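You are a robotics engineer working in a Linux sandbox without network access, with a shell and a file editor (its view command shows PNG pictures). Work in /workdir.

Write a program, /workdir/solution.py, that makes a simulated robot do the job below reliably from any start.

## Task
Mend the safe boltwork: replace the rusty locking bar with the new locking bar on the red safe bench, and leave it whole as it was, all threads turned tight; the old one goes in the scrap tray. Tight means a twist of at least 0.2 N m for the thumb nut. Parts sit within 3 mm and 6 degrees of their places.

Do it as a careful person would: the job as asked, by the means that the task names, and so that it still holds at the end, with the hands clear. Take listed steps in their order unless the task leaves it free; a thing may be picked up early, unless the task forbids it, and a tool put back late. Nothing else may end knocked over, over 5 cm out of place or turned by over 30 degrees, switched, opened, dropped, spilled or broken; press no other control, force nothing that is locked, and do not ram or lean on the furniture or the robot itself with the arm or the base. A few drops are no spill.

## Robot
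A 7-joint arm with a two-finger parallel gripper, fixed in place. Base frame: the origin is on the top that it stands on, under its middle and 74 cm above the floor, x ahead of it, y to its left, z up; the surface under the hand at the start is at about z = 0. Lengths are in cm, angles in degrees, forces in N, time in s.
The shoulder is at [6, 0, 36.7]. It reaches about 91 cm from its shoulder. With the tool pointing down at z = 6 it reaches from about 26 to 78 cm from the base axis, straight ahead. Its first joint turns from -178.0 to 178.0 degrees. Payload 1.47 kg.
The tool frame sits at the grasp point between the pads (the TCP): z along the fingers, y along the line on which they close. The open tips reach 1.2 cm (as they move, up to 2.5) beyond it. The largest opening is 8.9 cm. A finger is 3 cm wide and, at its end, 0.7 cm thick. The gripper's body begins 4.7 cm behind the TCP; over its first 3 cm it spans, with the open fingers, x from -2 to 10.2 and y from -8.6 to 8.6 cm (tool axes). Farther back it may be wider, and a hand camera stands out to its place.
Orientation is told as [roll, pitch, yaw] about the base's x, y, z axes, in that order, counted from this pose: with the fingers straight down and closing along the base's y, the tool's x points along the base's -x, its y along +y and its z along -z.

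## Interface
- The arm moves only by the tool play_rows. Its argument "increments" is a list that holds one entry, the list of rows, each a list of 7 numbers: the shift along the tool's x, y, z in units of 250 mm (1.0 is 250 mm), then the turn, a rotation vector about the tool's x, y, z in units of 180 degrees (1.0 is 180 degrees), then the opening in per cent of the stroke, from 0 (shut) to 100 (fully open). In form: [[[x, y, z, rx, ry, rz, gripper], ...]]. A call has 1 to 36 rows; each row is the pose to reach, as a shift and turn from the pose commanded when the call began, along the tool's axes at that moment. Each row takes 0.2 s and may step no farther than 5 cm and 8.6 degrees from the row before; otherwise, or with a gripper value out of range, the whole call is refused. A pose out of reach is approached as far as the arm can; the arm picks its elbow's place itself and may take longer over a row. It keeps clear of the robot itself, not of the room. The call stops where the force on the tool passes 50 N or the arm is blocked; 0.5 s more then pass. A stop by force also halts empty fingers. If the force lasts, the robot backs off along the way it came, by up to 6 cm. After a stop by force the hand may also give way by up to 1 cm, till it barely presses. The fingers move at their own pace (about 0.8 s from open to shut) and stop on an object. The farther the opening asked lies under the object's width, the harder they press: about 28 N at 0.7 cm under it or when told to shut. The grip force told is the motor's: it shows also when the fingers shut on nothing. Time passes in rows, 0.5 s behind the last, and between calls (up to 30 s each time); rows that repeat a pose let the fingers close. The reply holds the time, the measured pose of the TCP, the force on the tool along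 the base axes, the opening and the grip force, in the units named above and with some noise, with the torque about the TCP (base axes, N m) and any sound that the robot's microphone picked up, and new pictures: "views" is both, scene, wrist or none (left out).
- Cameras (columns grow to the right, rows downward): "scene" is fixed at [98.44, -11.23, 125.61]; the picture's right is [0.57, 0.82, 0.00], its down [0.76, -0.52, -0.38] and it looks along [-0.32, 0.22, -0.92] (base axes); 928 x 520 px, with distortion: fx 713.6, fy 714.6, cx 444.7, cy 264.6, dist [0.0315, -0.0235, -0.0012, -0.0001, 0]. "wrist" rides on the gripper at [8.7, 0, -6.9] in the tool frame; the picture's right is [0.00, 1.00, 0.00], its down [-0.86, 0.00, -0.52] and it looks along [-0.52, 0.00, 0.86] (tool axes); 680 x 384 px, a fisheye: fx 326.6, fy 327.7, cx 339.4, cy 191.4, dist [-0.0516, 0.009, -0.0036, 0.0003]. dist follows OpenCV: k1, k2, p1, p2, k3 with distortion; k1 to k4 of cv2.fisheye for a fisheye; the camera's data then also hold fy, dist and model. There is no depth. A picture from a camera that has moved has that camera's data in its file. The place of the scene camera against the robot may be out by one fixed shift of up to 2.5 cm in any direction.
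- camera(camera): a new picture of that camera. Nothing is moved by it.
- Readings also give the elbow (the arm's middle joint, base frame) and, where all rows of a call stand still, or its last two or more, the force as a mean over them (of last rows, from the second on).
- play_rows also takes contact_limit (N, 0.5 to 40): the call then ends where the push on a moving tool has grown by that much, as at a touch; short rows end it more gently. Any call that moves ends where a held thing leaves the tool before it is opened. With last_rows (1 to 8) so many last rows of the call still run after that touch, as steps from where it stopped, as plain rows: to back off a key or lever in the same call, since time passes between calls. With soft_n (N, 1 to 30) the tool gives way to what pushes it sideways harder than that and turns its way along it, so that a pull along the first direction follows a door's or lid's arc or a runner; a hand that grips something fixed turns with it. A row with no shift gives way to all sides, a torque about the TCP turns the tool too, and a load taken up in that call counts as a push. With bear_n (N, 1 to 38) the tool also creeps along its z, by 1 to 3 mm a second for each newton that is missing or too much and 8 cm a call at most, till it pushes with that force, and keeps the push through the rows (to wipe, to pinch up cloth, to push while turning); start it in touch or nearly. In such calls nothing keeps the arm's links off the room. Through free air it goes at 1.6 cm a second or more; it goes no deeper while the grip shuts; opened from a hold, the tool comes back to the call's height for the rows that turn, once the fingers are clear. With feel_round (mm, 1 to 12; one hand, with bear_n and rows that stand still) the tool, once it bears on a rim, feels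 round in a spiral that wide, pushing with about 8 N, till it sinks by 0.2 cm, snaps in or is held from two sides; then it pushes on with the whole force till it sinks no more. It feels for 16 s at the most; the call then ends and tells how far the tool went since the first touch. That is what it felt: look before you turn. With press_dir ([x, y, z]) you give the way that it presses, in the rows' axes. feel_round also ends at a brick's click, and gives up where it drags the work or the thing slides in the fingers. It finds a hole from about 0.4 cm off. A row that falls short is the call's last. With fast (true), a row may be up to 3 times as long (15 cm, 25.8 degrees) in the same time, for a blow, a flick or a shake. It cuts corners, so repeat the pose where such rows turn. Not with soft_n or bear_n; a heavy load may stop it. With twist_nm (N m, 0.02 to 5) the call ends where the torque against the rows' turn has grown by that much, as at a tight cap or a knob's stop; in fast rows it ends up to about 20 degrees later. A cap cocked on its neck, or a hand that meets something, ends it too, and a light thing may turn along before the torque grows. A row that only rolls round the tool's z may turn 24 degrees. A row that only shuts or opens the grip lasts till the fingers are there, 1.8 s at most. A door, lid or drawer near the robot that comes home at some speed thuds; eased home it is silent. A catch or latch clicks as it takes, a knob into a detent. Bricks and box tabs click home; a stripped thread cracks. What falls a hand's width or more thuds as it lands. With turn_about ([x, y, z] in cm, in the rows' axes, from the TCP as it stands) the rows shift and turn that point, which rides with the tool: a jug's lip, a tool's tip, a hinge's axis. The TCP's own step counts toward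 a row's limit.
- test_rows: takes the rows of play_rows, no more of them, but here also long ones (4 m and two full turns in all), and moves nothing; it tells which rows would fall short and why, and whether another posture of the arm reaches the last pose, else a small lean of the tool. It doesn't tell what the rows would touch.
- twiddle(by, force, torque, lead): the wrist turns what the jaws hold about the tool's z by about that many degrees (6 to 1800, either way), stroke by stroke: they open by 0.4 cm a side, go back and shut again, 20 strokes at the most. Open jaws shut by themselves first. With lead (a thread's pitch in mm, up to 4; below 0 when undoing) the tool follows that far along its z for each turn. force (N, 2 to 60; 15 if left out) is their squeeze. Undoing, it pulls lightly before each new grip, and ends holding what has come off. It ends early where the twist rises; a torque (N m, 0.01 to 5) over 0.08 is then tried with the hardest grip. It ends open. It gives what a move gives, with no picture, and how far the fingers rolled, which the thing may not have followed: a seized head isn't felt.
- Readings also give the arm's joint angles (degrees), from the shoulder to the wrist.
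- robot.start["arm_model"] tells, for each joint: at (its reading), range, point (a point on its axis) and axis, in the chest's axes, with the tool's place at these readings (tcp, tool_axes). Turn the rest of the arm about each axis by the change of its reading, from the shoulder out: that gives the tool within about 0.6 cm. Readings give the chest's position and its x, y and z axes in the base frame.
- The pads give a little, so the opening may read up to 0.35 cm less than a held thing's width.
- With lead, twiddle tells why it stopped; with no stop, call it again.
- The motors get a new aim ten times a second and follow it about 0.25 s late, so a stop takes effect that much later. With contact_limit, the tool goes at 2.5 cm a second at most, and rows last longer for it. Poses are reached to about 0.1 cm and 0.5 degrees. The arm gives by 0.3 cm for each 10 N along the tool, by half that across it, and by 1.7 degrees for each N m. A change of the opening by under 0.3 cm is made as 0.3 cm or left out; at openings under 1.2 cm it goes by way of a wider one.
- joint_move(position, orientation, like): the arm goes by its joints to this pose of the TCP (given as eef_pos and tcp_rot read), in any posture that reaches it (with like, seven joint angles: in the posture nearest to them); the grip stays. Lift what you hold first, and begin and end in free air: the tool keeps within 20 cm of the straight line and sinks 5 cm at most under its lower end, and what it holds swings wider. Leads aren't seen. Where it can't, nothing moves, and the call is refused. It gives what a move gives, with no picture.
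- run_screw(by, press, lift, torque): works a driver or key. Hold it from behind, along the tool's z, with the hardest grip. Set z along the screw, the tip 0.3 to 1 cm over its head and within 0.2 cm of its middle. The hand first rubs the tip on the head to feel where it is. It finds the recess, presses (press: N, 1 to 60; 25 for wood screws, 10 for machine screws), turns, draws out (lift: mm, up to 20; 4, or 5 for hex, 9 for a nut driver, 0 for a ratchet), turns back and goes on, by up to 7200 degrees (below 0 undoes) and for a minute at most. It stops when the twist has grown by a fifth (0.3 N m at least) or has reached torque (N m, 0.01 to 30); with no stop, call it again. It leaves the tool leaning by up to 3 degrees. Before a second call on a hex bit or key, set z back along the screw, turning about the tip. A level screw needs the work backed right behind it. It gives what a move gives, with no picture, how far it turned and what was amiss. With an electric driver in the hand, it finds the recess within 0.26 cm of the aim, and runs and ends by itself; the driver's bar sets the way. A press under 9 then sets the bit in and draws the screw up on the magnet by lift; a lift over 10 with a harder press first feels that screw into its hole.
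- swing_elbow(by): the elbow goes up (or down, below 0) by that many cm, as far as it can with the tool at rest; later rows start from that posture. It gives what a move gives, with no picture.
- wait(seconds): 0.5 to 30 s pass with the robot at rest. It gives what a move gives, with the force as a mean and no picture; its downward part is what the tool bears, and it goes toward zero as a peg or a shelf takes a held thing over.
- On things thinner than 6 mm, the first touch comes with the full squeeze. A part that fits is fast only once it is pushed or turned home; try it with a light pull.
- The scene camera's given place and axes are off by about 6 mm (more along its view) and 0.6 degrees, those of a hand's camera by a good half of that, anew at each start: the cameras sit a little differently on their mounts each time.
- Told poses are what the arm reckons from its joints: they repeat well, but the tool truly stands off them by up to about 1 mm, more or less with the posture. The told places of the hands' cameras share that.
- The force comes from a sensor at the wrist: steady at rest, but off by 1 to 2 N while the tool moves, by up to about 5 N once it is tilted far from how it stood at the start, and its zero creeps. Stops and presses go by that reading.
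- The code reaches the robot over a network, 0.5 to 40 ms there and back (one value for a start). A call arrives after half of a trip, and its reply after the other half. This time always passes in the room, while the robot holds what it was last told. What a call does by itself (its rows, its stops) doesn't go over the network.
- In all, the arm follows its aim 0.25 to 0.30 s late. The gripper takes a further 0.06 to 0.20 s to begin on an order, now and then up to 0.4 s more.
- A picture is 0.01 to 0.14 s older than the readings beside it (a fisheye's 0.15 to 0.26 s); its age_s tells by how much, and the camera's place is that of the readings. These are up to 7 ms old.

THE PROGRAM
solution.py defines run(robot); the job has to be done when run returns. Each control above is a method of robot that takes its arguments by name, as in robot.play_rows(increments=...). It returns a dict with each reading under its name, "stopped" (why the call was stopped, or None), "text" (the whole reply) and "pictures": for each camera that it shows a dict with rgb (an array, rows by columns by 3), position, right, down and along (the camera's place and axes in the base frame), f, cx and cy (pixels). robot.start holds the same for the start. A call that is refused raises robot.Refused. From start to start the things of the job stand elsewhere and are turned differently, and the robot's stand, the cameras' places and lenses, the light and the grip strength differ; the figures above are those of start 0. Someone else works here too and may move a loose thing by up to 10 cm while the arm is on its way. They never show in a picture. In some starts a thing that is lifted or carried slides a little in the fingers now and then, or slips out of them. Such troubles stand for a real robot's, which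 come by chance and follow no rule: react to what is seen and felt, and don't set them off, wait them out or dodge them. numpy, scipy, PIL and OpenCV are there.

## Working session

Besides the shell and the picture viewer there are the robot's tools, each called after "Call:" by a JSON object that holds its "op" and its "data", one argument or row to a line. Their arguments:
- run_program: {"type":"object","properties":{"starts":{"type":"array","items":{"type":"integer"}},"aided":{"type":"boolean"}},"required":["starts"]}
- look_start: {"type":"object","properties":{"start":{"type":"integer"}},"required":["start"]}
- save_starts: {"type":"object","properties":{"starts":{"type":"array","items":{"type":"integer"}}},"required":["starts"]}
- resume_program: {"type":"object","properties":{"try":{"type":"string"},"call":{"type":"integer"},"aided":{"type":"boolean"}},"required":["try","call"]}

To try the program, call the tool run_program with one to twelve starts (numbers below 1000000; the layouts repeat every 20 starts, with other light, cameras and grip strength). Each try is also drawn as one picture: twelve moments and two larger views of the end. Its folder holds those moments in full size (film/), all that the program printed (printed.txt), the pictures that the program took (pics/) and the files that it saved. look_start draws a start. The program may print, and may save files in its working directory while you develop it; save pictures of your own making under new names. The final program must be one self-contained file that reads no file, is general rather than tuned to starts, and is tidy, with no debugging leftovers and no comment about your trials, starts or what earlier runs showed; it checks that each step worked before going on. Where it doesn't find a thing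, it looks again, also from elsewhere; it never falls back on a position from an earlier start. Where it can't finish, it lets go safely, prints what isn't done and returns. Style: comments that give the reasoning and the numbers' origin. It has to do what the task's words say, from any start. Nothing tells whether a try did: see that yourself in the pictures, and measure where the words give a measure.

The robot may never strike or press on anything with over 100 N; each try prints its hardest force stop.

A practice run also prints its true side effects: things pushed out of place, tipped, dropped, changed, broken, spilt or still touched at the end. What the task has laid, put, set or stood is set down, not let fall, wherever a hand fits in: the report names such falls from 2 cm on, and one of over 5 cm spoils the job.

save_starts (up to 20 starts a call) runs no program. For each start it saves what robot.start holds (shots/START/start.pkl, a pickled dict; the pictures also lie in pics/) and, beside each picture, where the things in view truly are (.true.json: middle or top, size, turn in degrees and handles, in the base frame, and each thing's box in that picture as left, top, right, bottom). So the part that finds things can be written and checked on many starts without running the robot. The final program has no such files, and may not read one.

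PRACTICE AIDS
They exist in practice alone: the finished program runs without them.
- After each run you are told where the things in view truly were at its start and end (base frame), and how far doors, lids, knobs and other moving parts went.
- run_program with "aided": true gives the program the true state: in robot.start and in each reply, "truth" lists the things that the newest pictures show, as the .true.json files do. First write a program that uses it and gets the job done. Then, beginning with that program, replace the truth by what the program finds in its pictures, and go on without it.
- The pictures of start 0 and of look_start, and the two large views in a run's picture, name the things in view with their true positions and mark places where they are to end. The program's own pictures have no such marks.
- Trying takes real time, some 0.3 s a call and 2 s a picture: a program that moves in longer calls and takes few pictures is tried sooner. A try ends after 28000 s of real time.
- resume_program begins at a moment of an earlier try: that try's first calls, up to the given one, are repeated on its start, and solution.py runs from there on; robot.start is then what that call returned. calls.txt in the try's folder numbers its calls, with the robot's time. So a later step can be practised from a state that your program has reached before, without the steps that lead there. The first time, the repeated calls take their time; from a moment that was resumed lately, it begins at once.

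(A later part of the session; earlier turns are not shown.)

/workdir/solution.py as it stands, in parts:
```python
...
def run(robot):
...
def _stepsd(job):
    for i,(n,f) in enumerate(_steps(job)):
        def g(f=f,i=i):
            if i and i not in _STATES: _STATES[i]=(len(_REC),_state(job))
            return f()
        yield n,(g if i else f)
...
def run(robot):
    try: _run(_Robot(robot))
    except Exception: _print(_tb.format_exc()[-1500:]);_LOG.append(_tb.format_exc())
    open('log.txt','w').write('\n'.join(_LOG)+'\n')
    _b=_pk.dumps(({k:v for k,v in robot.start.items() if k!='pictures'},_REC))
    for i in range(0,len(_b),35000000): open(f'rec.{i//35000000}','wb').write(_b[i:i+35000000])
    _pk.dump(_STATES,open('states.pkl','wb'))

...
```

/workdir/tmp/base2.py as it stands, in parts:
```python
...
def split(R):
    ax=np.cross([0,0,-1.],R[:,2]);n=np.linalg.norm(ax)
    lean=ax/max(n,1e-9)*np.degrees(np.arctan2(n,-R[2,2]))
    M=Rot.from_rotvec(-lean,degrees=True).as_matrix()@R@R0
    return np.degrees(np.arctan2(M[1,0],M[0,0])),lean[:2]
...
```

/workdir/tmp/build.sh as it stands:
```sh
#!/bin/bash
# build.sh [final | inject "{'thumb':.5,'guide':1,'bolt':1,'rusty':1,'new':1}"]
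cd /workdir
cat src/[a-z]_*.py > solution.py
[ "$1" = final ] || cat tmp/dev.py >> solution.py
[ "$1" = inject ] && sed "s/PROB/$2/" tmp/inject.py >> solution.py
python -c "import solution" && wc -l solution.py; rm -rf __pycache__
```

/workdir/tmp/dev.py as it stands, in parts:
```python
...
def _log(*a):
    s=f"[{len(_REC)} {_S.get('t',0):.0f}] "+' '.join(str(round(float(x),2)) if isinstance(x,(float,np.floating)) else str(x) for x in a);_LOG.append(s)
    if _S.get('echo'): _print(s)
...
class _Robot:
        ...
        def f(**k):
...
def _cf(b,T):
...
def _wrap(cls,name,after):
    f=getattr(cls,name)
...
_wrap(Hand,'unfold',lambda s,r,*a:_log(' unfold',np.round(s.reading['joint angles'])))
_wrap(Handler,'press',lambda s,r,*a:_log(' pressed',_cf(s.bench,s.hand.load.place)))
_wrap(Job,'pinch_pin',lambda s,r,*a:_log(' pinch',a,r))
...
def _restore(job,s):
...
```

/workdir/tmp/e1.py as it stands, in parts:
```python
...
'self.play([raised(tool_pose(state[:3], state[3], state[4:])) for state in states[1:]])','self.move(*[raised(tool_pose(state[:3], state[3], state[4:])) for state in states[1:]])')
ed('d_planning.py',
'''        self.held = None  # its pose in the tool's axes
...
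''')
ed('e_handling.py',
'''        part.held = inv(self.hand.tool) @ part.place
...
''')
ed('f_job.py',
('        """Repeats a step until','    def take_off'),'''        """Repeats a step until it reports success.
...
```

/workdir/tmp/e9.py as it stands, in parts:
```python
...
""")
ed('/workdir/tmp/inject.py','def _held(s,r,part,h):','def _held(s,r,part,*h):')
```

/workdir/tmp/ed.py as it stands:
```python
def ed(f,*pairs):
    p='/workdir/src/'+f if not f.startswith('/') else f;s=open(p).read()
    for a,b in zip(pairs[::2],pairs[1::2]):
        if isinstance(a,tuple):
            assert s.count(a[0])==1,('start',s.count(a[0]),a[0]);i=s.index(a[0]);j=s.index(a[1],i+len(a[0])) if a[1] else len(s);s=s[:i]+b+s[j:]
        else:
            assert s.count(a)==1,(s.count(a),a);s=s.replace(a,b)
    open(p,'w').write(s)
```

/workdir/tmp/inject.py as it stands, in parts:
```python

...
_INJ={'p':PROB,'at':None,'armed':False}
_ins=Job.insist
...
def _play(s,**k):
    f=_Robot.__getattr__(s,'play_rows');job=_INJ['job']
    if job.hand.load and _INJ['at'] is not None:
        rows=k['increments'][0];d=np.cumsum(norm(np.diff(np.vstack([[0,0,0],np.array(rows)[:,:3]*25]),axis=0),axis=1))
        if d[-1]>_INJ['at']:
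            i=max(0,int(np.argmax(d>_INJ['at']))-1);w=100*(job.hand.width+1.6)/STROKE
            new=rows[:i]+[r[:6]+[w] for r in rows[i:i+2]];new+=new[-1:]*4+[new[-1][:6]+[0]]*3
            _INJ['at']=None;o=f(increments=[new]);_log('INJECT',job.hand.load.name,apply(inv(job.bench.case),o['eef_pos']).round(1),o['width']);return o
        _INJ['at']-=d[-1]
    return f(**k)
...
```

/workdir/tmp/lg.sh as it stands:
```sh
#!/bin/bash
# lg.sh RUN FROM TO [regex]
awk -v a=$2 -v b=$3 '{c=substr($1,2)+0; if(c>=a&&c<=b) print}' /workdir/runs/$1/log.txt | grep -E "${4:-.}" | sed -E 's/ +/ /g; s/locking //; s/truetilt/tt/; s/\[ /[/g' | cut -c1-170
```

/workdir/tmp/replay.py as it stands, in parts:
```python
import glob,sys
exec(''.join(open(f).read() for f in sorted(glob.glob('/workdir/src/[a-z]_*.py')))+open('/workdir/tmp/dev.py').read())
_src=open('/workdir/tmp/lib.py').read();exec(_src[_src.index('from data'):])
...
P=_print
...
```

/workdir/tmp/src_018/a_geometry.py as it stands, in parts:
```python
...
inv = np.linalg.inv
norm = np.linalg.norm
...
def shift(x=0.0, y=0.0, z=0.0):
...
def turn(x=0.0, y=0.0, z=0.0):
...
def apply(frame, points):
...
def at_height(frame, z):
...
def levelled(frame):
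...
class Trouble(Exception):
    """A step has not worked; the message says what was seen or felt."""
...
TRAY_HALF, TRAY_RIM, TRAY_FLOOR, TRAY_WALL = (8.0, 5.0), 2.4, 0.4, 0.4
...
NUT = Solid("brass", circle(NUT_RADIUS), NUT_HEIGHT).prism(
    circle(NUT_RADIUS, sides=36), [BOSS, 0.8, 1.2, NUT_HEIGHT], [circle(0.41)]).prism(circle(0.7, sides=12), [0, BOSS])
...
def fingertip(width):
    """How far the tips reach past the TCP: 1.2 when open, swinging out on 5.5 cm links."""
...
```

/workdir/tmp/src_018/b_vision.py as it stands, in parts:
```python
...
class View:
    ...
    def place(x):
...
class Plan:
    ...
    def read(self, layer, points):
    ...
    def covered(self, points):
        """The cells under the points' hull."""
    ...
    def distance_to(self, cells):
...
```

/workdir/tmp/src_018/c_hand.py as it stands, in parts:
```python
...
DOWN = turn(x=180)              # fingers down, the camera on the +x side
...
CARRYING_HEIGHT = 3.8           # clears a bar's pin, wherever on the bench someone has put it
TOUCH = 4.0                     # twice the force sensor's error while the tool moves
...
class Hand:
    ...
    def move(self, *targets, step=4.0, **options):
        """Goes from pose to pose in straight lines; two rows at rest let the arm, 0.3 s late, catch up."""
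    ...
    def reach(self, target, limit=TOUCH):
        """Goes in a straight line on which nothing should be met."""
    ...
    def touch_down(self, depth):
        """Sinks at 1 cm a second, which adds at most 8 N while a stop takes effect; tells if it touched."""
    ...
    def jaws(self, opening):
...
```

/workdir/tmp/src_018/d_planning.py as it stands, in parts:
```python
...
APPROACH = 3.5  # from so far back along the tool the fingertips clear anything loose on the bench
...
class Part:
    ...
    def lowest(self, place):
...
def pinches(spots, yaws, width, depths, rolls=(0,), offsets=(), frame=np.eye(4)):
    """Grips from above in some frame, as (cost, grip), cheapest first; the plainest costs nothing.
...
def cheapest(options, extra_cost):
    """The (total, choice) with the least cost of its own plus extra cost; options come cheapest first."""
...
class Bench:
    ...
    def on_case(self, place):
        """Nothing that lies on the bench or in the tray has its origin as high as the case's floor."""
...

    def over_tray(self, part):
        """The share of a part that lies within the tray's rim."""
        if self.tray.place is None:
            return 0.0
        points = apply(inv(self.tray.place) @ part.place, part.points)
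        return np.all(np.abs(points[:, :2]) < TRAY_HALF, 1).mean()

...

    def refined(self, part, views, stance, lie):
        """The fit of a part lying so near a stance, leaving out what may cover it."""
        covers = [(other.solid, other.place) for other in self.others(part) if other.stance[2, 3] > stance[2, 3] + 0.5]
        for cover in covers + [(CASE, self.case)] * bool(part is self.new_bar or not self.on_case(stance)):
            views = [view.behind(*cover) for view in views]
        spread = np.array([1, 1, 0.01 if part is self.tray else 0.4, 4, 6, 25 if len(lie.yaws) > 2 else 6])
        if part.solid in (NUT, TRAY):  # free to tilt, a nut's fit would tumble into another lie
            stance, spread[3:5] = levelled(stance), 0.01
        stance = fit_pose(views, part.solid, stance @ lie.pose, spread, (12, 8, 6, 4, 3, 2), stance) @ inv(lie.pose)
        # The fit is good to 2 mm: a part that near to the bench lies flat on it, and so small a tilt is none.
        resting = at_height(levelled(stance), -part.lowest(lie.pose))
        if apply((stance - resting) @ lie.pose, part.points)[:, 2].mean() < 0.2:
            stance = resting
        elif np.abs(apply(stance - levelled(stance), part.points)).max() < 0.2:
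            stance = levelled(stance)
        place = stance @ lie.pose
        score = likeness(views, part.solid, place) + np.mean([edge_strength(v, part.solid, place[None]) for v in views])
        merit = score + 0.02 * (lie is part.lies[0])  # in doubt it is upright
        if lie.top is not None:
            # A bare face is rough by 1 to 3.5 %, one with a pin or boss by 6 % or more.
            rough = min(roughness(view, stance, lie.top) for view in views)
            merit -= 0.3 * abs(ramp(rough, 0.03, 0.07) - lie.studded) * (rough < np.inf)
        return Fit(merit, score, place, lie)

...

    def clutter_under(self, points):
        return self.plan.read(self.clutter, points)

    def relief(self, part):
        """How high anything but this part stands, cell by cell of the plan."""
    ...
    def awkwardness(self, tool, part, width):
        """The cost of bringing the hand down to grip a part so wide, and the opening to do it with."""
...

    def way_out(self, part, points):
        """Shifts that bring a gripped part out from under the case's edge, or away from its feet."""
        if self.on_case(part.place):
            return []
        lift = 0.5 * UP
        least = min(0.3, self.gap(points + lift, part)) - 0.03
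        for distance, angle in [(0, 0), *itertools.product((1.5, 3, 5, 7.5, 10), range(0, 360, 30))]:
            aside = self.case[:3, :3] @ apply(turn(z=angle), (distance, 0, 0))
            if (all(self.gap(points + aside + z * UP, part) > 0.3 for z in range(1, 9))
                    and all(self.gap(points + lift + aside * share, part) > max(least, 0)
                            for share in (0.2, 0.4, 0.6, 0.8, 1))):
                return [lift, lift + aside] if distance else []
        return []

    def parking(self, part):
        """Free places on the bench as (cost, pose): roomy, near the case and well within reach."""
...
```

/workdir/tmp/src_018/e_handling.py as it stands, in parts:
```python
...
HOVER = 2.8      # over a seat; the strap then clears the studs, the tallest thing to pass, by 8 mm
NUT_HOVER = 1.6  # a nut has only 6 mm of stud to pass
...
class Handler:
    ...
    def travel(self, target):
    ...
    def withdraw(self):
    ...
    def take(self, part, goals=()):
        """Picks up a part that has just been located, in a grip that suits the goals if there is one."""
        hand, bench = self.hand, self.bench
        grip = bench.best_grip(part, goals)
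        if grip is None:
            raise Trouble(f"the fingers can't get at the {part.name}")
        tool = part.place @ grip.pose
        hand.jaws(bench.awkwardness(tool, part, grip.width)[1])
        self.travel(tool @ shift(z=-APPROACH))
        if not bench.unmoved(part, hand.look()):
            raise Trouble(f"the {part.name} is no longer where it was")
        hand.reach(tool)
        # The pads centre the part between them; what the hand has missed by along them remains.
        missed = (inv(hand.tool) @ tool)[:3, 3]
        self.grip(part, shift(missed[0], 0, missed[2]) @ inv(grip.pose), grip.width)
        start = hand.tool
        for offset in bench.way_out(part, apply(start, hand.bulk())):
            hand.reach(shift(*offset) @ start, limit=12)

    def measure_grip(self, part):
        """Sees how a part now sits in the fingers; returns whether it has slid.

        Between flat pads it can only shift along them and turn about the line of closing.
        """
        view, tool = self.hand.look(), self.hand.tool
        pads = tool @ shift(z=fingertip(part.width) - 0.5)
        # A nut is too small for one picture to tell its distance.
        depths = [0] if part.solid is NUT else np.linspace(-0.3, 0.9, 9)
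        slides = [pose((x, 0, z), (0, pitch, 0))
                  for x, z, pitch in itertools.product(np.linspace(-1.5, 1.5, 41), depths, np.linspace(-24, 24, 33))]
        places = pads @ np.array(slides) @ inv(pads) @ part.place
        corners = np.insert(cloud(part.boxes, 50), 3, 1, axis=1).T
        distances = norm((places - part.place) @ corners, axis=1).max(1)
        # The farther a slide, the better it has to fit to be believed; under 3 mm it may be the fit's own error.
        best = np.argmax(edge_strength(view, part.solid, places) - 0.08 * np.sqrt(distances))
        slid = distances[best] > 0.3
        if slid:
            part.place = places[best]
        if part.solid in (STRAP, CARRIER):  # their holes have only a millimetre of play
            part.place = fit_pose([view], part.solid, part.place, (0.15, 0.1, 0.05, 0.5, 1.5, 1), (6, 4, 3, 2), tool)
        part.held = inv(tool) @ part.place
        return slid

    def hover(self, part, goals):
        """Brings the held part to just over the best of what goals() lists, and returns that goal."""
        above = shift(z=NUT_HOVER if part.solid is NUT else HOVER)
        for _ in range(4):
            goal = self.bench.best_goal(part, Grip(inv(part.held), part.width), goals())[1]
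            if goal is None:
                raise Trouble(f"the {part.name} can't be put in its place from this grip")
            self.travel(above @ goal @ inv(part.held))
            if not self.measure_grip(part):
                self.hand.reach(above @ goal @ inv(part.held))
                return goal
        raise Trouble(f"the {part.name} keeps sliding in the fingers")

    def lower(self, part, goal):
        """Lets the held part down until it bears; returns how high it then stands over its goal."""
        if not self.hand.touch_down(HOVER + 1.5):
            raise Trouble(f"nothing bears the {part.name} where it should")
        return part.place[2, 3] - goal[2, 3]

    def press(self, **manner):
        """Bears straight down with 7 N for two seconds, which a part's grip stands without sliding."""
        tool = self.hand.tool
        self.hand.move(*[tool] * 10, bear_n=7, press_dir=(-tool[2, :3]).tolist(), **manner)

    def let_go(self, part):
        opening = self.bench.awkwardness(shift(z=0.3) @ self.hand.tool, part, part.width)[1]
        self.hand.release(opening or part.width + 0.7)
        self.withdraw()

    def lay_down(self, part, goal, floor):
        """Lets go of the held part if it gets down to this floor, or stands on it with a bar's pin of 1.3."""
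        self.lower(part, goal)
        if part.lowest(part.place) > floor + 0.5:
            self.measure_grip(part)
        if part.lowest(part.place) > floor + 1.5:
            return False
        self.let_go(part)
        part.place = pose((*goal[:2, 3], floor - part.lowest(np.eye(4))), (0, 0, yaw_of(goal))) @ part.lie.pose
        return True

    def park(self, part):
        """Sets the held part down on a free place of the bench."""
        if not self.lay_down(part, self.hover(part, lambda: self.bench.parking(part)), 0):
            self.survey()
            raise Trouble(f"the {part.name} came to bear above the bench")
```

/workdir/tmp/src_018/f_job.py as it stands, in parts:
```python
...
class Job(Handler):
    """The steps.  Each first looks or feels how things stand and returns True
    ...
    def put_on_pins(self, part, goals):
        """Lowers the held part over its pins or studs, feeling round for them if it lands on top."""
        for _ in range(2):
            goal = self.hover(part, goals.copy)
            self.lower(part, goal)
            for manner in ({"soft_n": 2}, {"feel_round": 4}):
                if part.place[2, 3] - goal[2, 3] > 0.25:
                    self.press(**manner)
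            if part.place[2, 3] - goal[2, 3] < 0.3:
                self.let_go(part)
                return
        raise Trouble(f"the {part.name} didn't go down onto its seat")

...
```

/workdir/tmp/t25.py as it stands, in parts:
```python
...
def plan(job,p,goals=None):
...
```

```bash
cd /workdir && cat > /tmp/e.py <<'EOF'
import sys; sys.path.insert(0,'/workdir/tmp')
from ed import ed
ed('d_planning.py',
"""    def way_out(self, part, points):
""",
'''    def best_drag(self, part):
        """Where to set the shut fingertips on a hemmed-in part, and the shift that gives it most room; or None."""
        points = apply(part.place, part.solid.points)
        walls = self.relief(part) > points[:, 2].min() + 0.6
        room = self.plan.distance_to(walls) - self.plan.distance_to(~walls)

        def crowding(aside):
            return sum(np.exp(-self.plan.read(room, points + share * aside)).mean() for share in (0.3, 0.6, 1, 1))

        def tops():
            for spot in points[::len(points) // 60]:
                if spot[2] > points[norm((points - spot)[:, :2], axis=1) < 1.5, 2].max() - 0.5:
                    yield norm(spot[:2] - part.place[:2, 3]) / 2, apply(inv(self.case), spot)

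        touches = pinches(list(tops()), range(0, 360, 30), 0, (0.01,), offsets=(1, -1))
        asides = [apply(turn(z=angle), (distance, 0, 0)) for angle in range(0, 360, 20) for distance in (1.5, 3)]
        for aside in sorted(asides, key=crowding)[:4]:
            _, touch = cheapest(touches, lambda touch: sum(
                self.awkwardness(shift(*share * aside) @ touch.pose, part, 0)[0] for share in (0, 1)))
            if touch:
                return touch.pose, aside
        return None

    def way_out(self, part, points):
''',
"""    def clutter_under(self, points):
""",
'''    def rule_out(self, part):
        """Notes that something unseen stands under a held part."""
        under = self.plan.covered(apply(part.place, part.points))
        self.clutter = np.maximum(self.clutter, under * np.float32(part.lowest(part.place)))

    def clutter_under(self, points):
''')
ed('e_handling.py',
"""            raise Trouble(f"the fingers can't get at the {part.name}")
""",
"""            self.drag(part)
            raise Trouble(f"the fingers couldn't get round the {part.name}")
""",
"""    def measure_grip(self, part):
""",
'''    def drag(self, part):
        """Draws a part toward more room by its top, on which the pads hold better than it does on the bench."""
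        hand, drag = self.hand, self.bench.best_drag(part)
        if drag:
            tool, aside = drag
            hand.jaws(0)
            self.travel(tool @ shift(z=-APPROACH))
            hand.reach(shift(z=1) @ tool)
            if hand.touch_down(1.8):
                self.press(shift(*aside) @ hand.tool, step=0.3, contact_limit=20)
            self.withdraw()

    def measure_grip(self, part):
''',
("    def hover(self, part, goals):","        for _ in range(4):"),
'''    def hover(self, part, goals, height=HOVER):
        """Brings the held part to just over the best of what goals() lists, and returns that goal."""
        above = shift(z=height)
''',
"self.hand.touch_down(HOVER + 1.5):","self.hand.touch_down(part.place[2, 3] - goal[2, 3] + 1.5):",
("    def press(self, **manner):","    def let_go"),
'''    def press(self, *way, **manner):
        """Bears straight down with 7 N, which a grip stands without sliding, for two seconds and along any way given."""
        tool = self.hand.tool
        self.hand.move(*[tool] * 10, *way, bear_n=7, press_dir=(-tool[2, :3]).tolist(), **manner)

''',
("    def lay_down(self, part, goal, floor):","        self.let_go(part)"),
'''    def lay_down(self, part, goal, floor, slack=1.5):
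        """Lets go of the held part if it gets down to this floor, or stands on it with a bar's pin of 1.3."""
        self.lower(part, goal)
        if part.lowest(part.place) > floor + 0.5:
            self.measure_grip(part)
        if part.lowest(part.place) > floor + slack:
            return False
''',
("    def park(self, part):",None),
'''    def park(self, part):
        """Sets the held part down on a free place of the bench.

        If it bears too high, something unseen may stand there; if it does so at
        another place too, it hangs lower in the fingers than the camera tells.
        """
        for slack in (1.5, np.inf):
            if self.lay_down(part, self.hover(part, lambda: self.bench.parking(part), CARRYING_HEIGHT), 0, slack):
                return
            self.bench.rule_out(part)
''')
ed('f_job.py',
"            goal = self.hover(part, goals.copy)\n","            goal = self.hover(part, goals.copy, NUT_HOVER if part.solid is NUT else HOVER)\n")
ed('/workdir/tmp/inject.py',"o=f(increments=[new])","o=f(**{a:b for a,b in dict(k,increments=[new]).items() if a in ('increments','contact_limit')})",
"if job.hand.load and _INJ['at'] is not None:","if job.hand.load and _INJ['at'] is not None and not (k.get('contact_limit')==TOUCH and norm(k['increments'][0][0][:3])*25<.21):")
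ed('/workdir/tmp/dev.py',
"_wrap(Handler,'press',lambda s,r,*a:_log(' pressed',_cf(s.bench,s.hand.load.place)))",
"_wrap(Handler,'press',lambda s,r,*a:_log(' pressed',_cf(s.bench,s.hand.load.place if s.hand.load else s.hand.tool@shift(z=fingertip(0))),s.hand.reading['ft_force']))\n_wrap(Bench,'best_drag',lambda s,r,p:_log(' DRAG',p.name,*((_cf(s,r[0]@shift(z=fingertip(0))@DOWN),(r[1]@s.case[:3,:3]).round(1)) if r else (None,)),_S['dt']))")
EOF
python /tmp/e.py; cat > tmp/t28.py <<'EOF'
from replay import *
_S['echo']=True
def load(d,c):
    s=pickle.load(open(f'/workdir/tmp/st_{d}_{c}.pk','rb'))
    class R: start=s['reading']
    job=Job(R);_restore(job,s);return job
if __name__=='__main__':
  for d,c,n in [('018_start70',424,1),('018_start71',520,1),('018_start59',213,4)]:
    job=load(d,c);b=job.bench;p=b.parts[n];P(d,_cf(b,p.place),_cf(b,b.rusty_bar.place),_cf(b,b.tray.place));b.best_drag(p)
EOF
cd tmp; python t28.py
```

```text
018_start70 [  9.3   3.7   1.1 -37.   47. ] [11.9  8.9  1.4 47.1  0. ] [12.  9. -0. 63.  0.]
[0 0]  DRAG thumb nut None 0.6
018_start71 [  2.9   2.9   1.6 135.  180. ] [ 10.    8.5   1.4 -27.3   0. ] [  9.9   8.4  -0.  138.5   0. ]
[0 0]  DRAG thumb nut None 1.9
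018_start59 [  5.9   1.9   1.  -22.1   0. ] [  5.9   1.9   1.  -22.1   0. ] [ 15.8   4.6   0.  155.6   0. ]
[0 0]  DRAG rusty locking bar None 1.2
```

```bash
cd /workdir && cat > /tmp/e.py <<'EOF'
import sys; sys.path.insert(0,'/workdir/tmp')
from ed import ed
ed('d_planning.py',"(0.01,), offsets=(1, -1))","(0.01,), offsets=(1, -1), frame=self.case)")
EOF
python /tmp/e.py; cd tmp; python t28.py
```

```text
018_start70 [  9.3   3.7   1.1 -37.   47. ] [11.9  8.9  1.4 47.1  0. ] [12.  9. -0. 63.  0.]
[0 0]  DRAG thumb nut [  9.4   3.1   3.  -90.    0. ] [2.9 0.8 0. ] 0.9
018_start71 [  2.9   2.9   1.6 135.  180. ] [ 10.    8.5   1.4 -27.3   0. ] [  9.9   8.4  -0.  138.5   0. ]
[0 0]  DRAG thumb nut [ 4.5  1.8  1.2 -0.   0. ] [ 2.7 -1.3  0. ] 6.4
018_start59 [  5.9   1.9   1.  -22.1   0. ] [  5.9   1.9   1.  -22.1   0. ] [ 15.8   4.6   0.  155.6   0. ]
[0 0]  DRAG rusty locking bar [  5.5   1.8   2.  -30.    0. ] [ 2.3 -1.9  0. ] 0.3
```

```bash
cd /workdir && cat > tmp/mkresume.py <<'EOF'
# mkresume.py NSTEPS RUN:CALL... : appends a resuming run() to solution.py; the state is picked by the tool's place
import sys,pickle,zlib,base64,os
n=int(sys.argv[1]);S=[]
for a in sys.argv[2:]:
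    d,c=a.split(':');f=f'/workdir/tmp/st_{d}_{c}.pk'
    if not os.path.exists(f): os.system(f'cd /workdir/tmp && python mkstate.py {d} {c}')
    S.append(pickle.load(open(f,'rb')))
b=base64.b64encode(zlib.compress(pickle.dumps(S)))
open('/workdir/solution.py','a').write(f'''
import zlib as _z,base64 as _b64
def _stepsr(job):
    _ST=min(_pk.loads(_z.decompress(_b64.b64decode({b!r}))),key=lambda s:norm(np.subtract(s['reading']['eef_pos'],job.hand.reading['eef_pos'])))
    _restore(job,_ST)
    if _ST['load']:
        p=job.hand.load=job.bench.parts[_ST['load'][0]];p.held,p.width=_ST['load'][1:];p.gripped=p.held;job.hand.opening=0
    return list(_stepsd(job))[_ST['step']:_ST['step']+{n}]
Job.steps=_stepsr
''')
EOF
tmp/build.sh && python tmp/mkresume.py 1 018_start70:424 018_start71:520 018_start59:213 018_start65:349 && ls -la solution.py
```

```text
1901 solution.py
-rw-r--r-- 1 agent agent 125777 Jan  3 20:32 solution.py
```

Call:
{"op": "resume_program", "data": {
  "try": "018_start59",
  "call": 213,
  "aided": true
}}

```text
start 59: the program ran to its end; ended at 1029 s after 97 calls; force stops 0; side effects: none; picture: runs/019_start59/film.png
truly, at the start (base frame, cm): locking bar middle [53.2, -40.0, 6.9], turned 0.0 degrees; locking bar middle [59.0, -50.8, 1.7], turned -134.0 degrees; locking bar middle [53.2, -30.0, 6.9], turned 0.0 degrees; bolt carrier middle [46.2, -35.0, 7.6], turned 0.0 degrees; guide strap middle [56.4, -35.0, 7.6], turned 0.0 degrees; thumb nut middle [56.4, -37.5, 8.8], turned 0.0 degrees; thumb nut middle [56.4, -32.5, 8.8], turned 0.0 degrees; rusty locking bar middle [53.2, -35.0, 6.9], turned 0.0 degrees; scrap tray top [71.7, -30.7, 0.4], turned 157.0 degrees; leaflet middle [62.8, -9.7, 13.3], turned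 -2.0 degrees
truly, at the end (base frame, cm): locking bar middle [53.2, -40.0, 6.9], turned 0.0 degrees; locking bar middle [59.0, -50.8, 1.7], turned -134.0 degrees; locking bar middle [53.2, -30.0, 6.9], turned 0.0 degrees; bolt carrier middle [23.0, -37.4, 0.4], turned -62.0 degrees; guide strap middle [30.8, -56.0, 0.4], turned 24.0 degrees; thumb nut middle [64.0, -44.9, 0.8], turned 179.0 degrees; thumb nut middle [42.9, -51.5, 0.8], turned 104.0 degrees; rusty locking bar middle [71.9, -31.0, 1.4], turned -25.0 degrees; scrap tray top [72.2, -30.4, 0.4], turned 156.0 degrees; scrap tray middle [72.2, -30.4, 1.2], turned 156.0 degrees; leaflet middle [62.8, -9.7, 13.3], turned -2.0 degrees; motor block middle [65.0, -60.0, 1.1], turned -14.0 degrees
[96] The boltwork is mended.
```

```bash
cd /workdir; tmp/lg.sh 019_start59 0 999 | grep -v survey
```

```text
[4 820] see scrap tray True 1.51(1.49)/0 [15.8 4.6 0. 155.6 0. ] err [-0.06 -0.06 0. ] yaw -1 tt 0 0.1
[8 827] see rusty bar False 1.02(1.00)/0 0.99(0.99)/1 0.97(0.97)/2 0.5
[16 843] seek rusty bar True 1.08(1.06)/0 1.05(1.05)/1 1.03(1.03)/2 [5.9 1.9 1. -22. 0. ] err [0.18 0.6 0.65] yaw -0 tt 90 4.4
[16 843] DRAG rusty bar [5.5 1.8 2. -30. 0. ] [2.3 -1.9 0. ] 0.2
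[22 868] pressed [7.8 -0.2 2. -30.3 179.6] [-2.5, 1.3, 7.6]
[24 872] ## Trying again: the fingers couldn't get round the rusty bar.
[29 881] see scrap tray True 1.51(1.49)/0 [15.8 4.6 0. 155.4 0. ] err [-0.06 -0.06 0. ] yaw -1 tt 0 0.1
[34 889] see rusty bar False 0.71(0.71)/1 0.48(0.72)/0 0.12(0.34)/2 0.4
[42 905] seek rusty bar True 1.20(1.20)/1 1.15(1.15)/2 0.89(1.17)/0 [8.3 -0. 1. -22.1 90. ] err [-0.03 -0. 0. ] yaw -0 tt 90 4.4
[46 917] see rusty bar True 1.19(1.23)/1 1.12(1.16)/2 0.94(1.18)/0 [8.3 -0.1 1. -22.1 90. ] err [-0. -0.02 0. ] yaw -0 tt 90 0.4
[46 917] DRAG rusty bar [7.3 0.2 2. -30. 0. ] [2.3 -1.9 0. ] 0.5
[52 935] pressed [9.7 -1.7 2. -30.2 179.6] [-3.3, 1.6, 7.5]
[53 938] ## Trying again: the fingers couldn't get round the rusty bar.
[66 969] see scrap tray True 1.52(1.50)/0 [15.8 4.6 0. 155.5 0. ] err [-0.04 -0.06 -0. ] yaw -1 tt 0 0.1
[70 976] see rusty bar True 1.23(1.23)/1 1.15(1.15)/2 0.89(1.17)/0 [10. -1.3 1. -21.5 90. ] err [-0.06 -0.05 0. ] yaw -1 tt 90 0.4
[70 976] grip rusty bar 2.0 [-1.4 1.9 -0. ] lean 10 [2.13 2.7 ] 1.6
[75 988] check rusty bar 1.29 0.06
[82 1000] held rusty bar [0. 0. 0.] turn 0.0 err [0.05 -0.09 0.01] yaw 0 tt 90
[84 1002] check scrap tray 1.38 0.08
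[85 1007] lower rusty bar -0.02 [15.8 4.6 1.4 -24.5 90. ]
[92 1020] see scrap tray True 1.48(1.46)/0 [15.8 4.6 0. 155.6 0. ] err [-0.07 -0.07 -0. ] yaw -1 tt 0 0.1
[96 1027] see rusty bar True 1.25(1.25)/1 1.18(1.18)/2 0.92(1.20)/0 [15.7 4.6 1.3 -25.2 90. ] err [-0.09 -0.05 -0.12] yaw -0 tt 90 0.4
[96 1027] ## The boltwork is mended.
[97 1029] OUT OF REACH
```

Call:
{"op": "resume_program", "data": {
  "try": "018_start70",
  "call": 424,
  "aided": true
}}

```text
start 70: the program ran to its end; ended at 1803 s after 171 calls; force stops 0; side effects: none; picture: runs/020_start70/film.png
truly, at the start (base frame, cm): locking bar middle [58.8, 16.4, 6.9], turned 45.0 degrees; locking bar middle [74.2, 29.2, 2.2], turned 180.0 degrees; locking bar middle [51.8, 23.5, 6.9], turned 45.0 degrees; bolt carrier middle [50.4, 15.0, 7.6], turned 45.0 degrees; guide strap middle [57.5, 22.2, 7.6], turned 45.0 degrees; thumb nut middle [59.3, 20.5, 8.8], turned 45.0 degrees; thumb nut middle [55.8, 24.0, 8.8], turned 45.0 degrees; rusty locking bar middle [55.3, 20.0, 6.9], turned 45.0 degrees; scrap tray top [59.8, 37.0, 0.4], turned 108.0 degrees; leaflet middle [34.3, 48.0, 13.3], turned 41.0 degrees; scrap tray middle [59.8, 37.0, 1.2], turned 108.0 degrees
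truly, at the end (base frame, cm): locking bar middle [58.8, 16.4, 6.9], turned 45.0 degrees; locking bar middle [55.3, 19.9, 6.9], turned 46.0 degrees; locking bar middle [51.8, 23.5, 6.9], turned 45.0 degrees; bolt carrier middle [50.4, 15.0, 7.6], turned 45.0 degrees; guide strap middle [57.6, 22.2, 7.6], turned 45.0 degrees; thumb nut middle [59.3, 20.5, 8.8], turned -60.0 degrees; thumb nut middle [55.8, 24.0, 8.8], turned -28.0 degrees; rusty locking bar middle [59.9, 36.9, 2.1], turned 92.0 degrees; scrap tray top [59.9, 37.0, 0.4], turned 108.0 degrees; scrap tray middle [59.9, 37.0, 1.2], turned 108.0 degrees; leaflet middle [34.3, 48.0, 13.3], turned 41.0 degrees; motor block middle [81.3, 10.6, 1.1], turned 31.0 degrees
[170] The boltwork is mended.
```

Call:
{"op": "resume_program", "data": {
  "try": "018_start71",
  "call": 520,
  "aided": true
}}

```text
start 71: the program ran to its end; ended at 1917 s after 116 calls; force stops 1, the hardest at 50 N; side effects: none; picture: runs/021_start71/film.png
truly, at the start (base frame, cm): locking bar middle [62.4, 12.9, 6.9], turned 45.0 degrees; locking bar middle [78.4, 14.6, 1.7], turned -157.0 degrees; locking bar middle [55.3, 20.0, 6.9], turned 45.0 degrees; bolt carrier middle [53.9, 11.5, 7.6], turned 45.0 degrees; guide strap middle [61.1, 18.7, 7.6], turned 45.0 degrees; thumb nut middle [62.9, 16.9, 8.8], turned 45.0 degrees; thumb nut middle [59.3, 20.5, 8.8], turned 45.0 degrees; rusty locking bar middle [58.8, 16.4, 6.9], turned 45.0 degrees; scrap tray top [62.2, 31.7, 0.4], turned -177.0 degrees; leaflet middle [31.6, 38.0, 13.3], turned 52.0 degrees
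truly, at the end (base frame, cm): locking bar middle [62.4, 12.9, 6.9], turned 45.0 degrees; locking bar middle [58.9, 16.4, 6.9], turned 45.0 degrees; locking bar middle [55.3, 20.0, 6.9], turned 45.0 degrees; bolt carrier middle [54.0, 11.5, 7.6], turned 45.0 degrees; guide strap middle [61.1, 18.7, 7.6], turned 45.0 degrees; thumb nut middle [62.9, 16.9, 8.8], turned 118.0 degrees; thumb nut middle [59.3, 20.5, 8.8], turned -170.0 degrees; rusty locking bar middle [62.2, 31.7, 2.1], turned 18.0 degrees; scrap tray top [62.2, 31.7, 0.4], turned -177.0 degrees; scrap tray middle [62.2, 31.7, 1.2], turned -177.0 degrees; leaflet middle [31.6, 38.0, 13.3], turned 52.0 degrees; motor block middle [84.8, 7.1, 1.1], turned 31.0 degrees
[115] The boltwork is mended.
```

```bash
cd /workdir; tmp/lg.sh 020_start70 0 999 | grep -v survey; echo; tmp/lg.sh 021_start71 0 999 | grep -v survey
```

```text
[4 1303] see thumb nut False 0.77(0.77)/2 0.73(0.73)/1 0.65(0.65)/3 0.38(0.66)/0 0.7
[12 1319] seek thumb nut True 0.81(0.81)/1 0.74(0.74)/2 0.74(0.74)/3 0.41(0.69)/0 [9.1 3.5 0.9 -24.3 47. ] err [0.17 -0.02 -0.18] yaw -68 tt 65 6.1
[12 1319] DRAG thumb nut [10.9 3.1 3.1 -30. 10. ] [2.9 0.8 0. ] 1.6
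[19 1347] pressed [13.9 3.8 2.3 -30. 169.8] [-2.3, -1.1, 4.1]
[20 1349] ## Trying again: the fingers couldn't get round the thumb nut.
[26 1359] see thumb nut True 1.05(1.05)/2 0.82(0.82)/3 0.77(0.77)/1 0.57(0.85)/0 [9.9 4.4 1.3 -39.2 90. ] err [-0.13 0.06 -0.32] yaw -91 tt 90 0.7
[26 1359] DRAG thumb nut [11.2 3. 2.7 -30. 10. ] [1.5 -0.1 0. ] 1.8
[32 1377] pressed [13. 2.9 3.1 -30.2 169.9] [-0.8, -0.7, 6.9]
[34 1381] ## Trying again: the fingers couldn't get round the thumb nut.
[47 1404] see thumb nut True 1.09(1.09)/2 0.78(0.78)/3 0.78(0.78)/1 0.47(0.75)/0 [12. 4.1 1.3 -40.5 90. ] err [-0.07 0.12 -0.32] yaw -92 tt 90 0.6
[47 1404] DRAG thumb nut [12.3 3.2 2.5 -30. 0. ] [0.9 1.2 0. ] 0.7
[53 1421] pressed [13.4 4.5 3. -29.9 179.6] [1.3, 1.2, 5.9]
[55 1425] ## Trying again: the fingers couldn't get round the thumb nut.
[68 1452] see thumb nut True 1.06(1.06)/2 0.81(0.81)/3 0.80(0.80)/1 0.46(0.74)/0 [12.4 5. 1.3 -43.4 90. ] err [-0.04 0.11 -0.32] yaw 85 tt 90 0.7
[68 1452] grip thumb nut 2.5 [-2. 0. 0.] lean 0 [1.44 3.9 ] 0.1
[73 1463] check thumb nut 0.84 0.11
[81 1478] held thumb nut [-0. -0. -0.] turn -0.0 err [0.21 -0.02 -0. ] yaw 30 tt 44
[83 1484] lower thumb nut 0.27 [-6. -19.5 1.3 -40.7 45. ]
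[84 1484] held thumb nut SLID [-0.3 0. 0. ] turn -0.0 err [0.05 0.04 -0.19] yaw 30 tt 44
[91 1499] see thumb nut True 1.35(1.35)/1 1.20(1.20)/3 0.90(1.18)/0 0.88(0.88)/2 [-6. -19.4 0.6 -40.5 47. ] err [0.12 0.07 0.1 ] yaw 32 tt 47 0.6
[91 1499] grip thumb nut 2.5 [-1.1 0. 2.5] lean 10 [0. 3.9] 0.0
[95 1508] check thumb nut 1.27 0.02
[102 1520] held thumb nut [0. 0. 0.] turn -0.0 err [0.01 -0.01 0.46] yaw 23 tt 5
[104 1526] lower thumb nut 0.24 [-6. -18. 0.3 -39.6 0. ]
[105 1526] held thumb nut [0. 0. -0.] turn -0.0 err [0.01 0.02 0.42] yaw 23 tt 5
[112 1541] see thumb nut True 1.41(1.39)/0 1.11(1.11)/1 1.10(1.40)/3 0.84(0.84)/2 [-6. -17.9 -0. -39.7 0. ] err [0.08 0.04 0. ] yaw 22 tt 0 0.6
[112 1541] grip thumb nut 2.6 [0. 0. 2.8] lean 0 [0. 4.] 0.7
[116 1550] check thumb nut 1.37 0.03
[119 1555] STOP play_rows stopped in row 6: the held thing left the tool 0.0 [65.88, 5.2, 5.23]
[119 1555] ## Trying again: the thumb nut has left the fingers.
[132 1584] see thumb nut True 1.42(1.40)/0 1.17(1.17)/1 1.10(1.40)/3 0.85(0.85)/2 [-6.1 -18. -0. -39.8 0. ] err [0.1 -0. 0. ] yaw 22 tt 0 0.6
[132 1584] grip thumb nut 2.6 [0. 0. 2.8] lean 0 [0. 4.] 0.7
[137 1595] check thumb nut 1.35 0.1
[146 1612] held thumb nut [0. 0. -0.] turn -0.0 err [-0. 0.08 0. ] yaw 23 tt 0
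[148 1615] lower thumb nut -0.01 [0. 2.5 8.7 -30. 0. ]
[154 1625] see thumb nut True 1.32(1.30)/0 [-0. 2.6 8.7 -30.1 0. ] err [-0.02 0.04 0.01] yaw 23 tt 0 0.1
[159 1697] twiddle 1090.0 11.06 3.81 None
[162 1759] twiddle 900.0 11.02 3.72 None
[165 1794] twiddle 183.0 10.67 3.6 the twist at the wrist rose to the torque asked for
[170 1801] see thumb nut True 1.24(1.22)/0 [0. 2.5 8. -30.1 0. ] err [0.01 0.07 0.04] yaw 42 tt 0 0.1
[170 1801] ## The boltwork is mended.

[4 1538] see thumb nut True 1.14(1.14)/3 0.88(0.88)/1 0.87(0.87)/2 0.82(1.10)/0 [3. 2.8 1.9 135.3 180. ] err [0.05 0.04 0.33] yaw 81 tt 180 0.5
[4 1538] DRAG thumb nut [4.5 1.7 1.5 -0. 0. ] [2.7 -1.3 0. ] 5.8
[10 1560] pressed [7.3 0.4 1.6 0.1 179.7] [-2.0, -1.4, 7.3]
[11 1563] ## Trying again: the fingers couldn't get round the thumb nut.
[16 1573] see thumb nut False 0.09(0.09)/2 0.09(0.09)/1 0.08(0.06)/0 -0.27(0.03)/3 0.5
[24 1588] seek thumb nut True 1.31(1.31)/3 0.99(0.99)/1 0.94(1.22)/0 0.83(0.83)/2 [5.6 1.6 1.6 134.5 180. ] err [-0.02 0.03 0. ] yaw 79 tt 180 3.8
[28 1600] see thumb nut True 1.41(1.41)/3 1.16(1.16)/1 1.04(1.32)/0 0.88(0.88)/2 [5.6 1.6 1.6 134.5 180. ] err [-0.01 0.04 0. ] yaw 79 tt 180 0.6
[28 1600] grip thumb nut 2.5 [0. 0.5 -1.5] lean 30 [1.01 3.2 ] 0.3
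[33 1610] check thumb nut 0.56 0.14
[40 1626] held thumb nut SLID [-0.02 -0. 0.04] turn -7.5 err [0.05 -0. -0.08] yaw 143 tt 112
[44 1630] held thumb nut [-0.02 -0. 0.04] turn -7.5 err [0.02 -0. -0.15] yaw 141 tt 111
[46 1637] lower thumb nut 0.01 [-7.5 -18. 1.9 135.7 118.1]
[54 1654] see thumb nut True 1.20(1.20)/2 0.98(0.98)/1 0.96(0.96)/3 0.72(1.00)/0 [-7.9 -17.7 1.3 -44.8 90. ] err [0.01 0.07 0.08] yaw -91 tt 90 0.6
[54 1654] grip thumb nut 2.5 [-1.8 0. 1.3] lean 10 [0. 3.9] 0.0
[58 1662] check thumb nut 1.37 0.12
[61 1669] STOP play_rows stopped in row 8: the held thing left the tool 0.0 [69.3, 0.63, 6.88]
[61 1669] ## Trying again: the thumb nut has left the fingers.
[75 1693] see thumb nut True 1.41(1.39)/0 1.10(1.10)/1 1.10(1.40)/3 0.85(0.85)/2 [-8.5 -16.8 -0. 116.6 0. ] err [-0.04 0.12 0. ] yaw -24 tt 0 0.6
[75 1693] grip thumb nut 2.6 [0. -0. 2.8] lean 0 [0.01 4. ] 0.6
[80 1703] check thumb nut 1.38 0.12
[89 1720] held thumb nut [0. 0. 0.] turn 0.0 err [-0.05 0.06 0.02] yaw 168 tt 1
[91 1724] lower thumb nut 0.33 [-0. 2.5 8.7 -30. 0. ]
[92 1727] pressed [-0. 2.5 8.6 -30.1 0.1] [-0.6, -1.2, 6.5]
[99 1738] see thumb nut True 1.40(1.38)/0 [-0. 2.5 8.7 -29.7 0. ] err [0.06 0. 0.04] yaw 163 tt 0 0.1
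[104 1810] twiddle 1090.0 11.05 3.81 None
[107 1874] twiddle 900.0 10.83 3.74 None
[110 1908] twiddle 183.0 10.64 3.74 the twist at the wrist rose to the torque asked for
[115 1916] see thumb nut True 1.36(1.34)/0 [-0.1 2.5 7.9 -28.9 0. ] err [0.03 -0.04 -0.06] yaw -174 tt 0 0.1
[115 1916] ## The boltwork is mended.
```

```bash
cd /workdir && cat > /tmp/e.py <<'EOF'
import sys; sys.path.insert(0,'/workdir/tmp')
from ed import ed
ed('d_planning.py',
("    def over_tray(self, part):","    def refined("),
'''    def over_tray(self, part, place):
        """The share of a part at this place that lies within the tray's rim."""
        if self.tray.place is None or part is self.tray:
            return 0.0
        points = apply(inv(self.tray.place) @ place, part.points)
        return np.all(np.abs(points[:, :2]) < TRAY_HALF, 1).mean()

    def on_bench(self, part):
        return not self.on_case(part.place) and self.over_tray(part, part.place) < 0.25

    def in_tray(self, bar):
        return self.over_tray(bar, bar.place) == 1 and bar.place[2, 3] < TRAY_FLOOR + 1.4

''',
"""        # The fit is good to 2 mm: a part that near to the bench lies flat on it, and so small a tilt is none.
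        resting = at_height(levelled(stance), -part.lowest(lie.pose))
""",
"""        # The fit is good to 2 mm: a part that near to the floor lies flat on it, and so small a tilt is none.
        floor = TRAY_FLOOR * (self.over_tray(part, stance @ lie.pose) == 1)
        resting = at_height(levelled(stance), floor - part.lowest(lie.pose))
""")
EOF
python /tmp/e.py; grep -n "over_tray" src/*.py; tmp/build.sh && python tmp/mkresume.py 1 018_start65:349
```

```text
src/d_planning.py:205:    def over_tray(self, part, place):
src/d_planning.py:213:        return not self.on_case(part.place) and self.over_tray(part, part.place) < 0.25
src/d_planning.py:216:        return self.over_tray(bar, bar.place) == 1 and bar.place[2, 3] < TRAY_FLOOR + 1.4
src/d_planning.py:228:        floor = TRAY_FLOOR * (self.over_tray(part, stance @ lie.pose) == 1)
1902 solution.py
```

Call:
{"op": "resume_program", "data": {
  "try": "018_start65",
  "call": 349,
  "aided": true
}}

```text
start 65: the program ran to its end; ended at 1369 s after 91 calls; force stops 0; side effects: none; picture: runs/022_start65/film.png
truly, at the start (base frame, cm): locking bar middle [48.2, -19.9, 6.9], turned -45.0 degrees; locking bar middle [53.1, -35.8, 2.0], turned 51.0 degrees; locking bar middle [55.3, -12.9, 6.9], turned -45.0 degrees; bolt carrier middle [46.8, -11.5, 7.6], turned -45.0 degrees; guide strap middle [54.0, -18.7, 7.6], turned -45.0 degrees; thumb nut middle [52.3, -20.4, 8.8], turned -45.0 degrees; thumb nut middle [55.8, -16.9, 8.8], turned -45.0 degrees; rusty locking bar middle [51.8, -16.4, 6.9], turned -45.0 degrees; scrap tray top [68.3, -19.2, 0.4], turned -151.0 degrees
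truly, at the end (base frame, cm): locking bar middle [48.2, -20.0, 6.9], turned -45.0 degrees; locking bar middle [51.7, -16.5, 6.9], turned -44.0 degrees; locking bar middle [55.3, -12.9, 6.9], turned -45.0 degrees; bolt carrier middle [46.9, -11.6, 7.6], turned -45.0 degrees; guide strap middle [54.1, -18.6, 7.6], turned -45.0 degrees; thumb nut middle [52.3, -20.4, 8.8], turned 90.0 degrees; thumb nut middle [54.7, -30.0, 0.8], turned -50.0 degrees; rusty locking bar middle [68.2, -19.2, 2.1], turned 14.0 degrees; scrap tray top [68.3, -19.2, 0.4], turned -151.0 degrees; scrap tray middle [68.3, -19.2, 1.2], turned -151.0 degrees; motor block middle [42.4, -42.4, 1.1], turned -59.0 degrees; leaflet middle [79.2, 8.5, 13.3], turned -48.0 degrees
[90] The boltwork is mended.
```

```bash
cd /workdir; tmp/lg.sh 022_start65 0 40 | grep -v survey; cp -r src tmp/src_023; tmp/build.sh inject "{'thumb':.7,'guide':.4,'bolt':.4,'rusty':.9,'new':1}"
```

```text
[2 1060] ## Trying again: the hand was stopped short of its aim.
[7 1067] held thumb nut [-0. 0. 0.] turn 0.0 err [-0.09 0.15 1.44] yaw -5 tt 80
[9 1072] lower thumb nut 1.88 [12. -15. 0. 5.2 0. ]
[10 1072] held thumb nut [-0. 0. 0.] turn 0.0 err [-0.16 0.13 1.4 ] yaw -5 tt 80
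[15 1078] held thumb nut [0. 0. 0.] turn 0.0 err [-0.11 0.13 1.47] yaw -4 tt 80
[17 1082] lower thumb nut 1.88 [4.5 -16.5 0. 4.3 0. ]
[18 1082] held thumb nut [0. 0. 0.] turn 0.0 err [-0.09 0.13 1.4 ] yaw -5 tt 80
[25 1096] see thumb nut True 1.23(1.23)/2 0.97(0.97)/3 0.95(0.95)/1 0.70(0.98)/0 [4.6 -17.1 1.3 95.2 90. ] err [-0.06 0.03 0.08] yaw 91 tt 90 0.5
[25 1096] grip thumb nut 2.5 [-2. -0. 1.5] lean 30 [0.3 3.9] 0.0
[31 1110] check thumb nut 1.18 0.06
[38 1124] held thumb nut SLID [-0.37 -0. 0.05] turn -15.0 err [-0.17 0.05 0.32] yaw 70 tt 29
1923 solution.py
```

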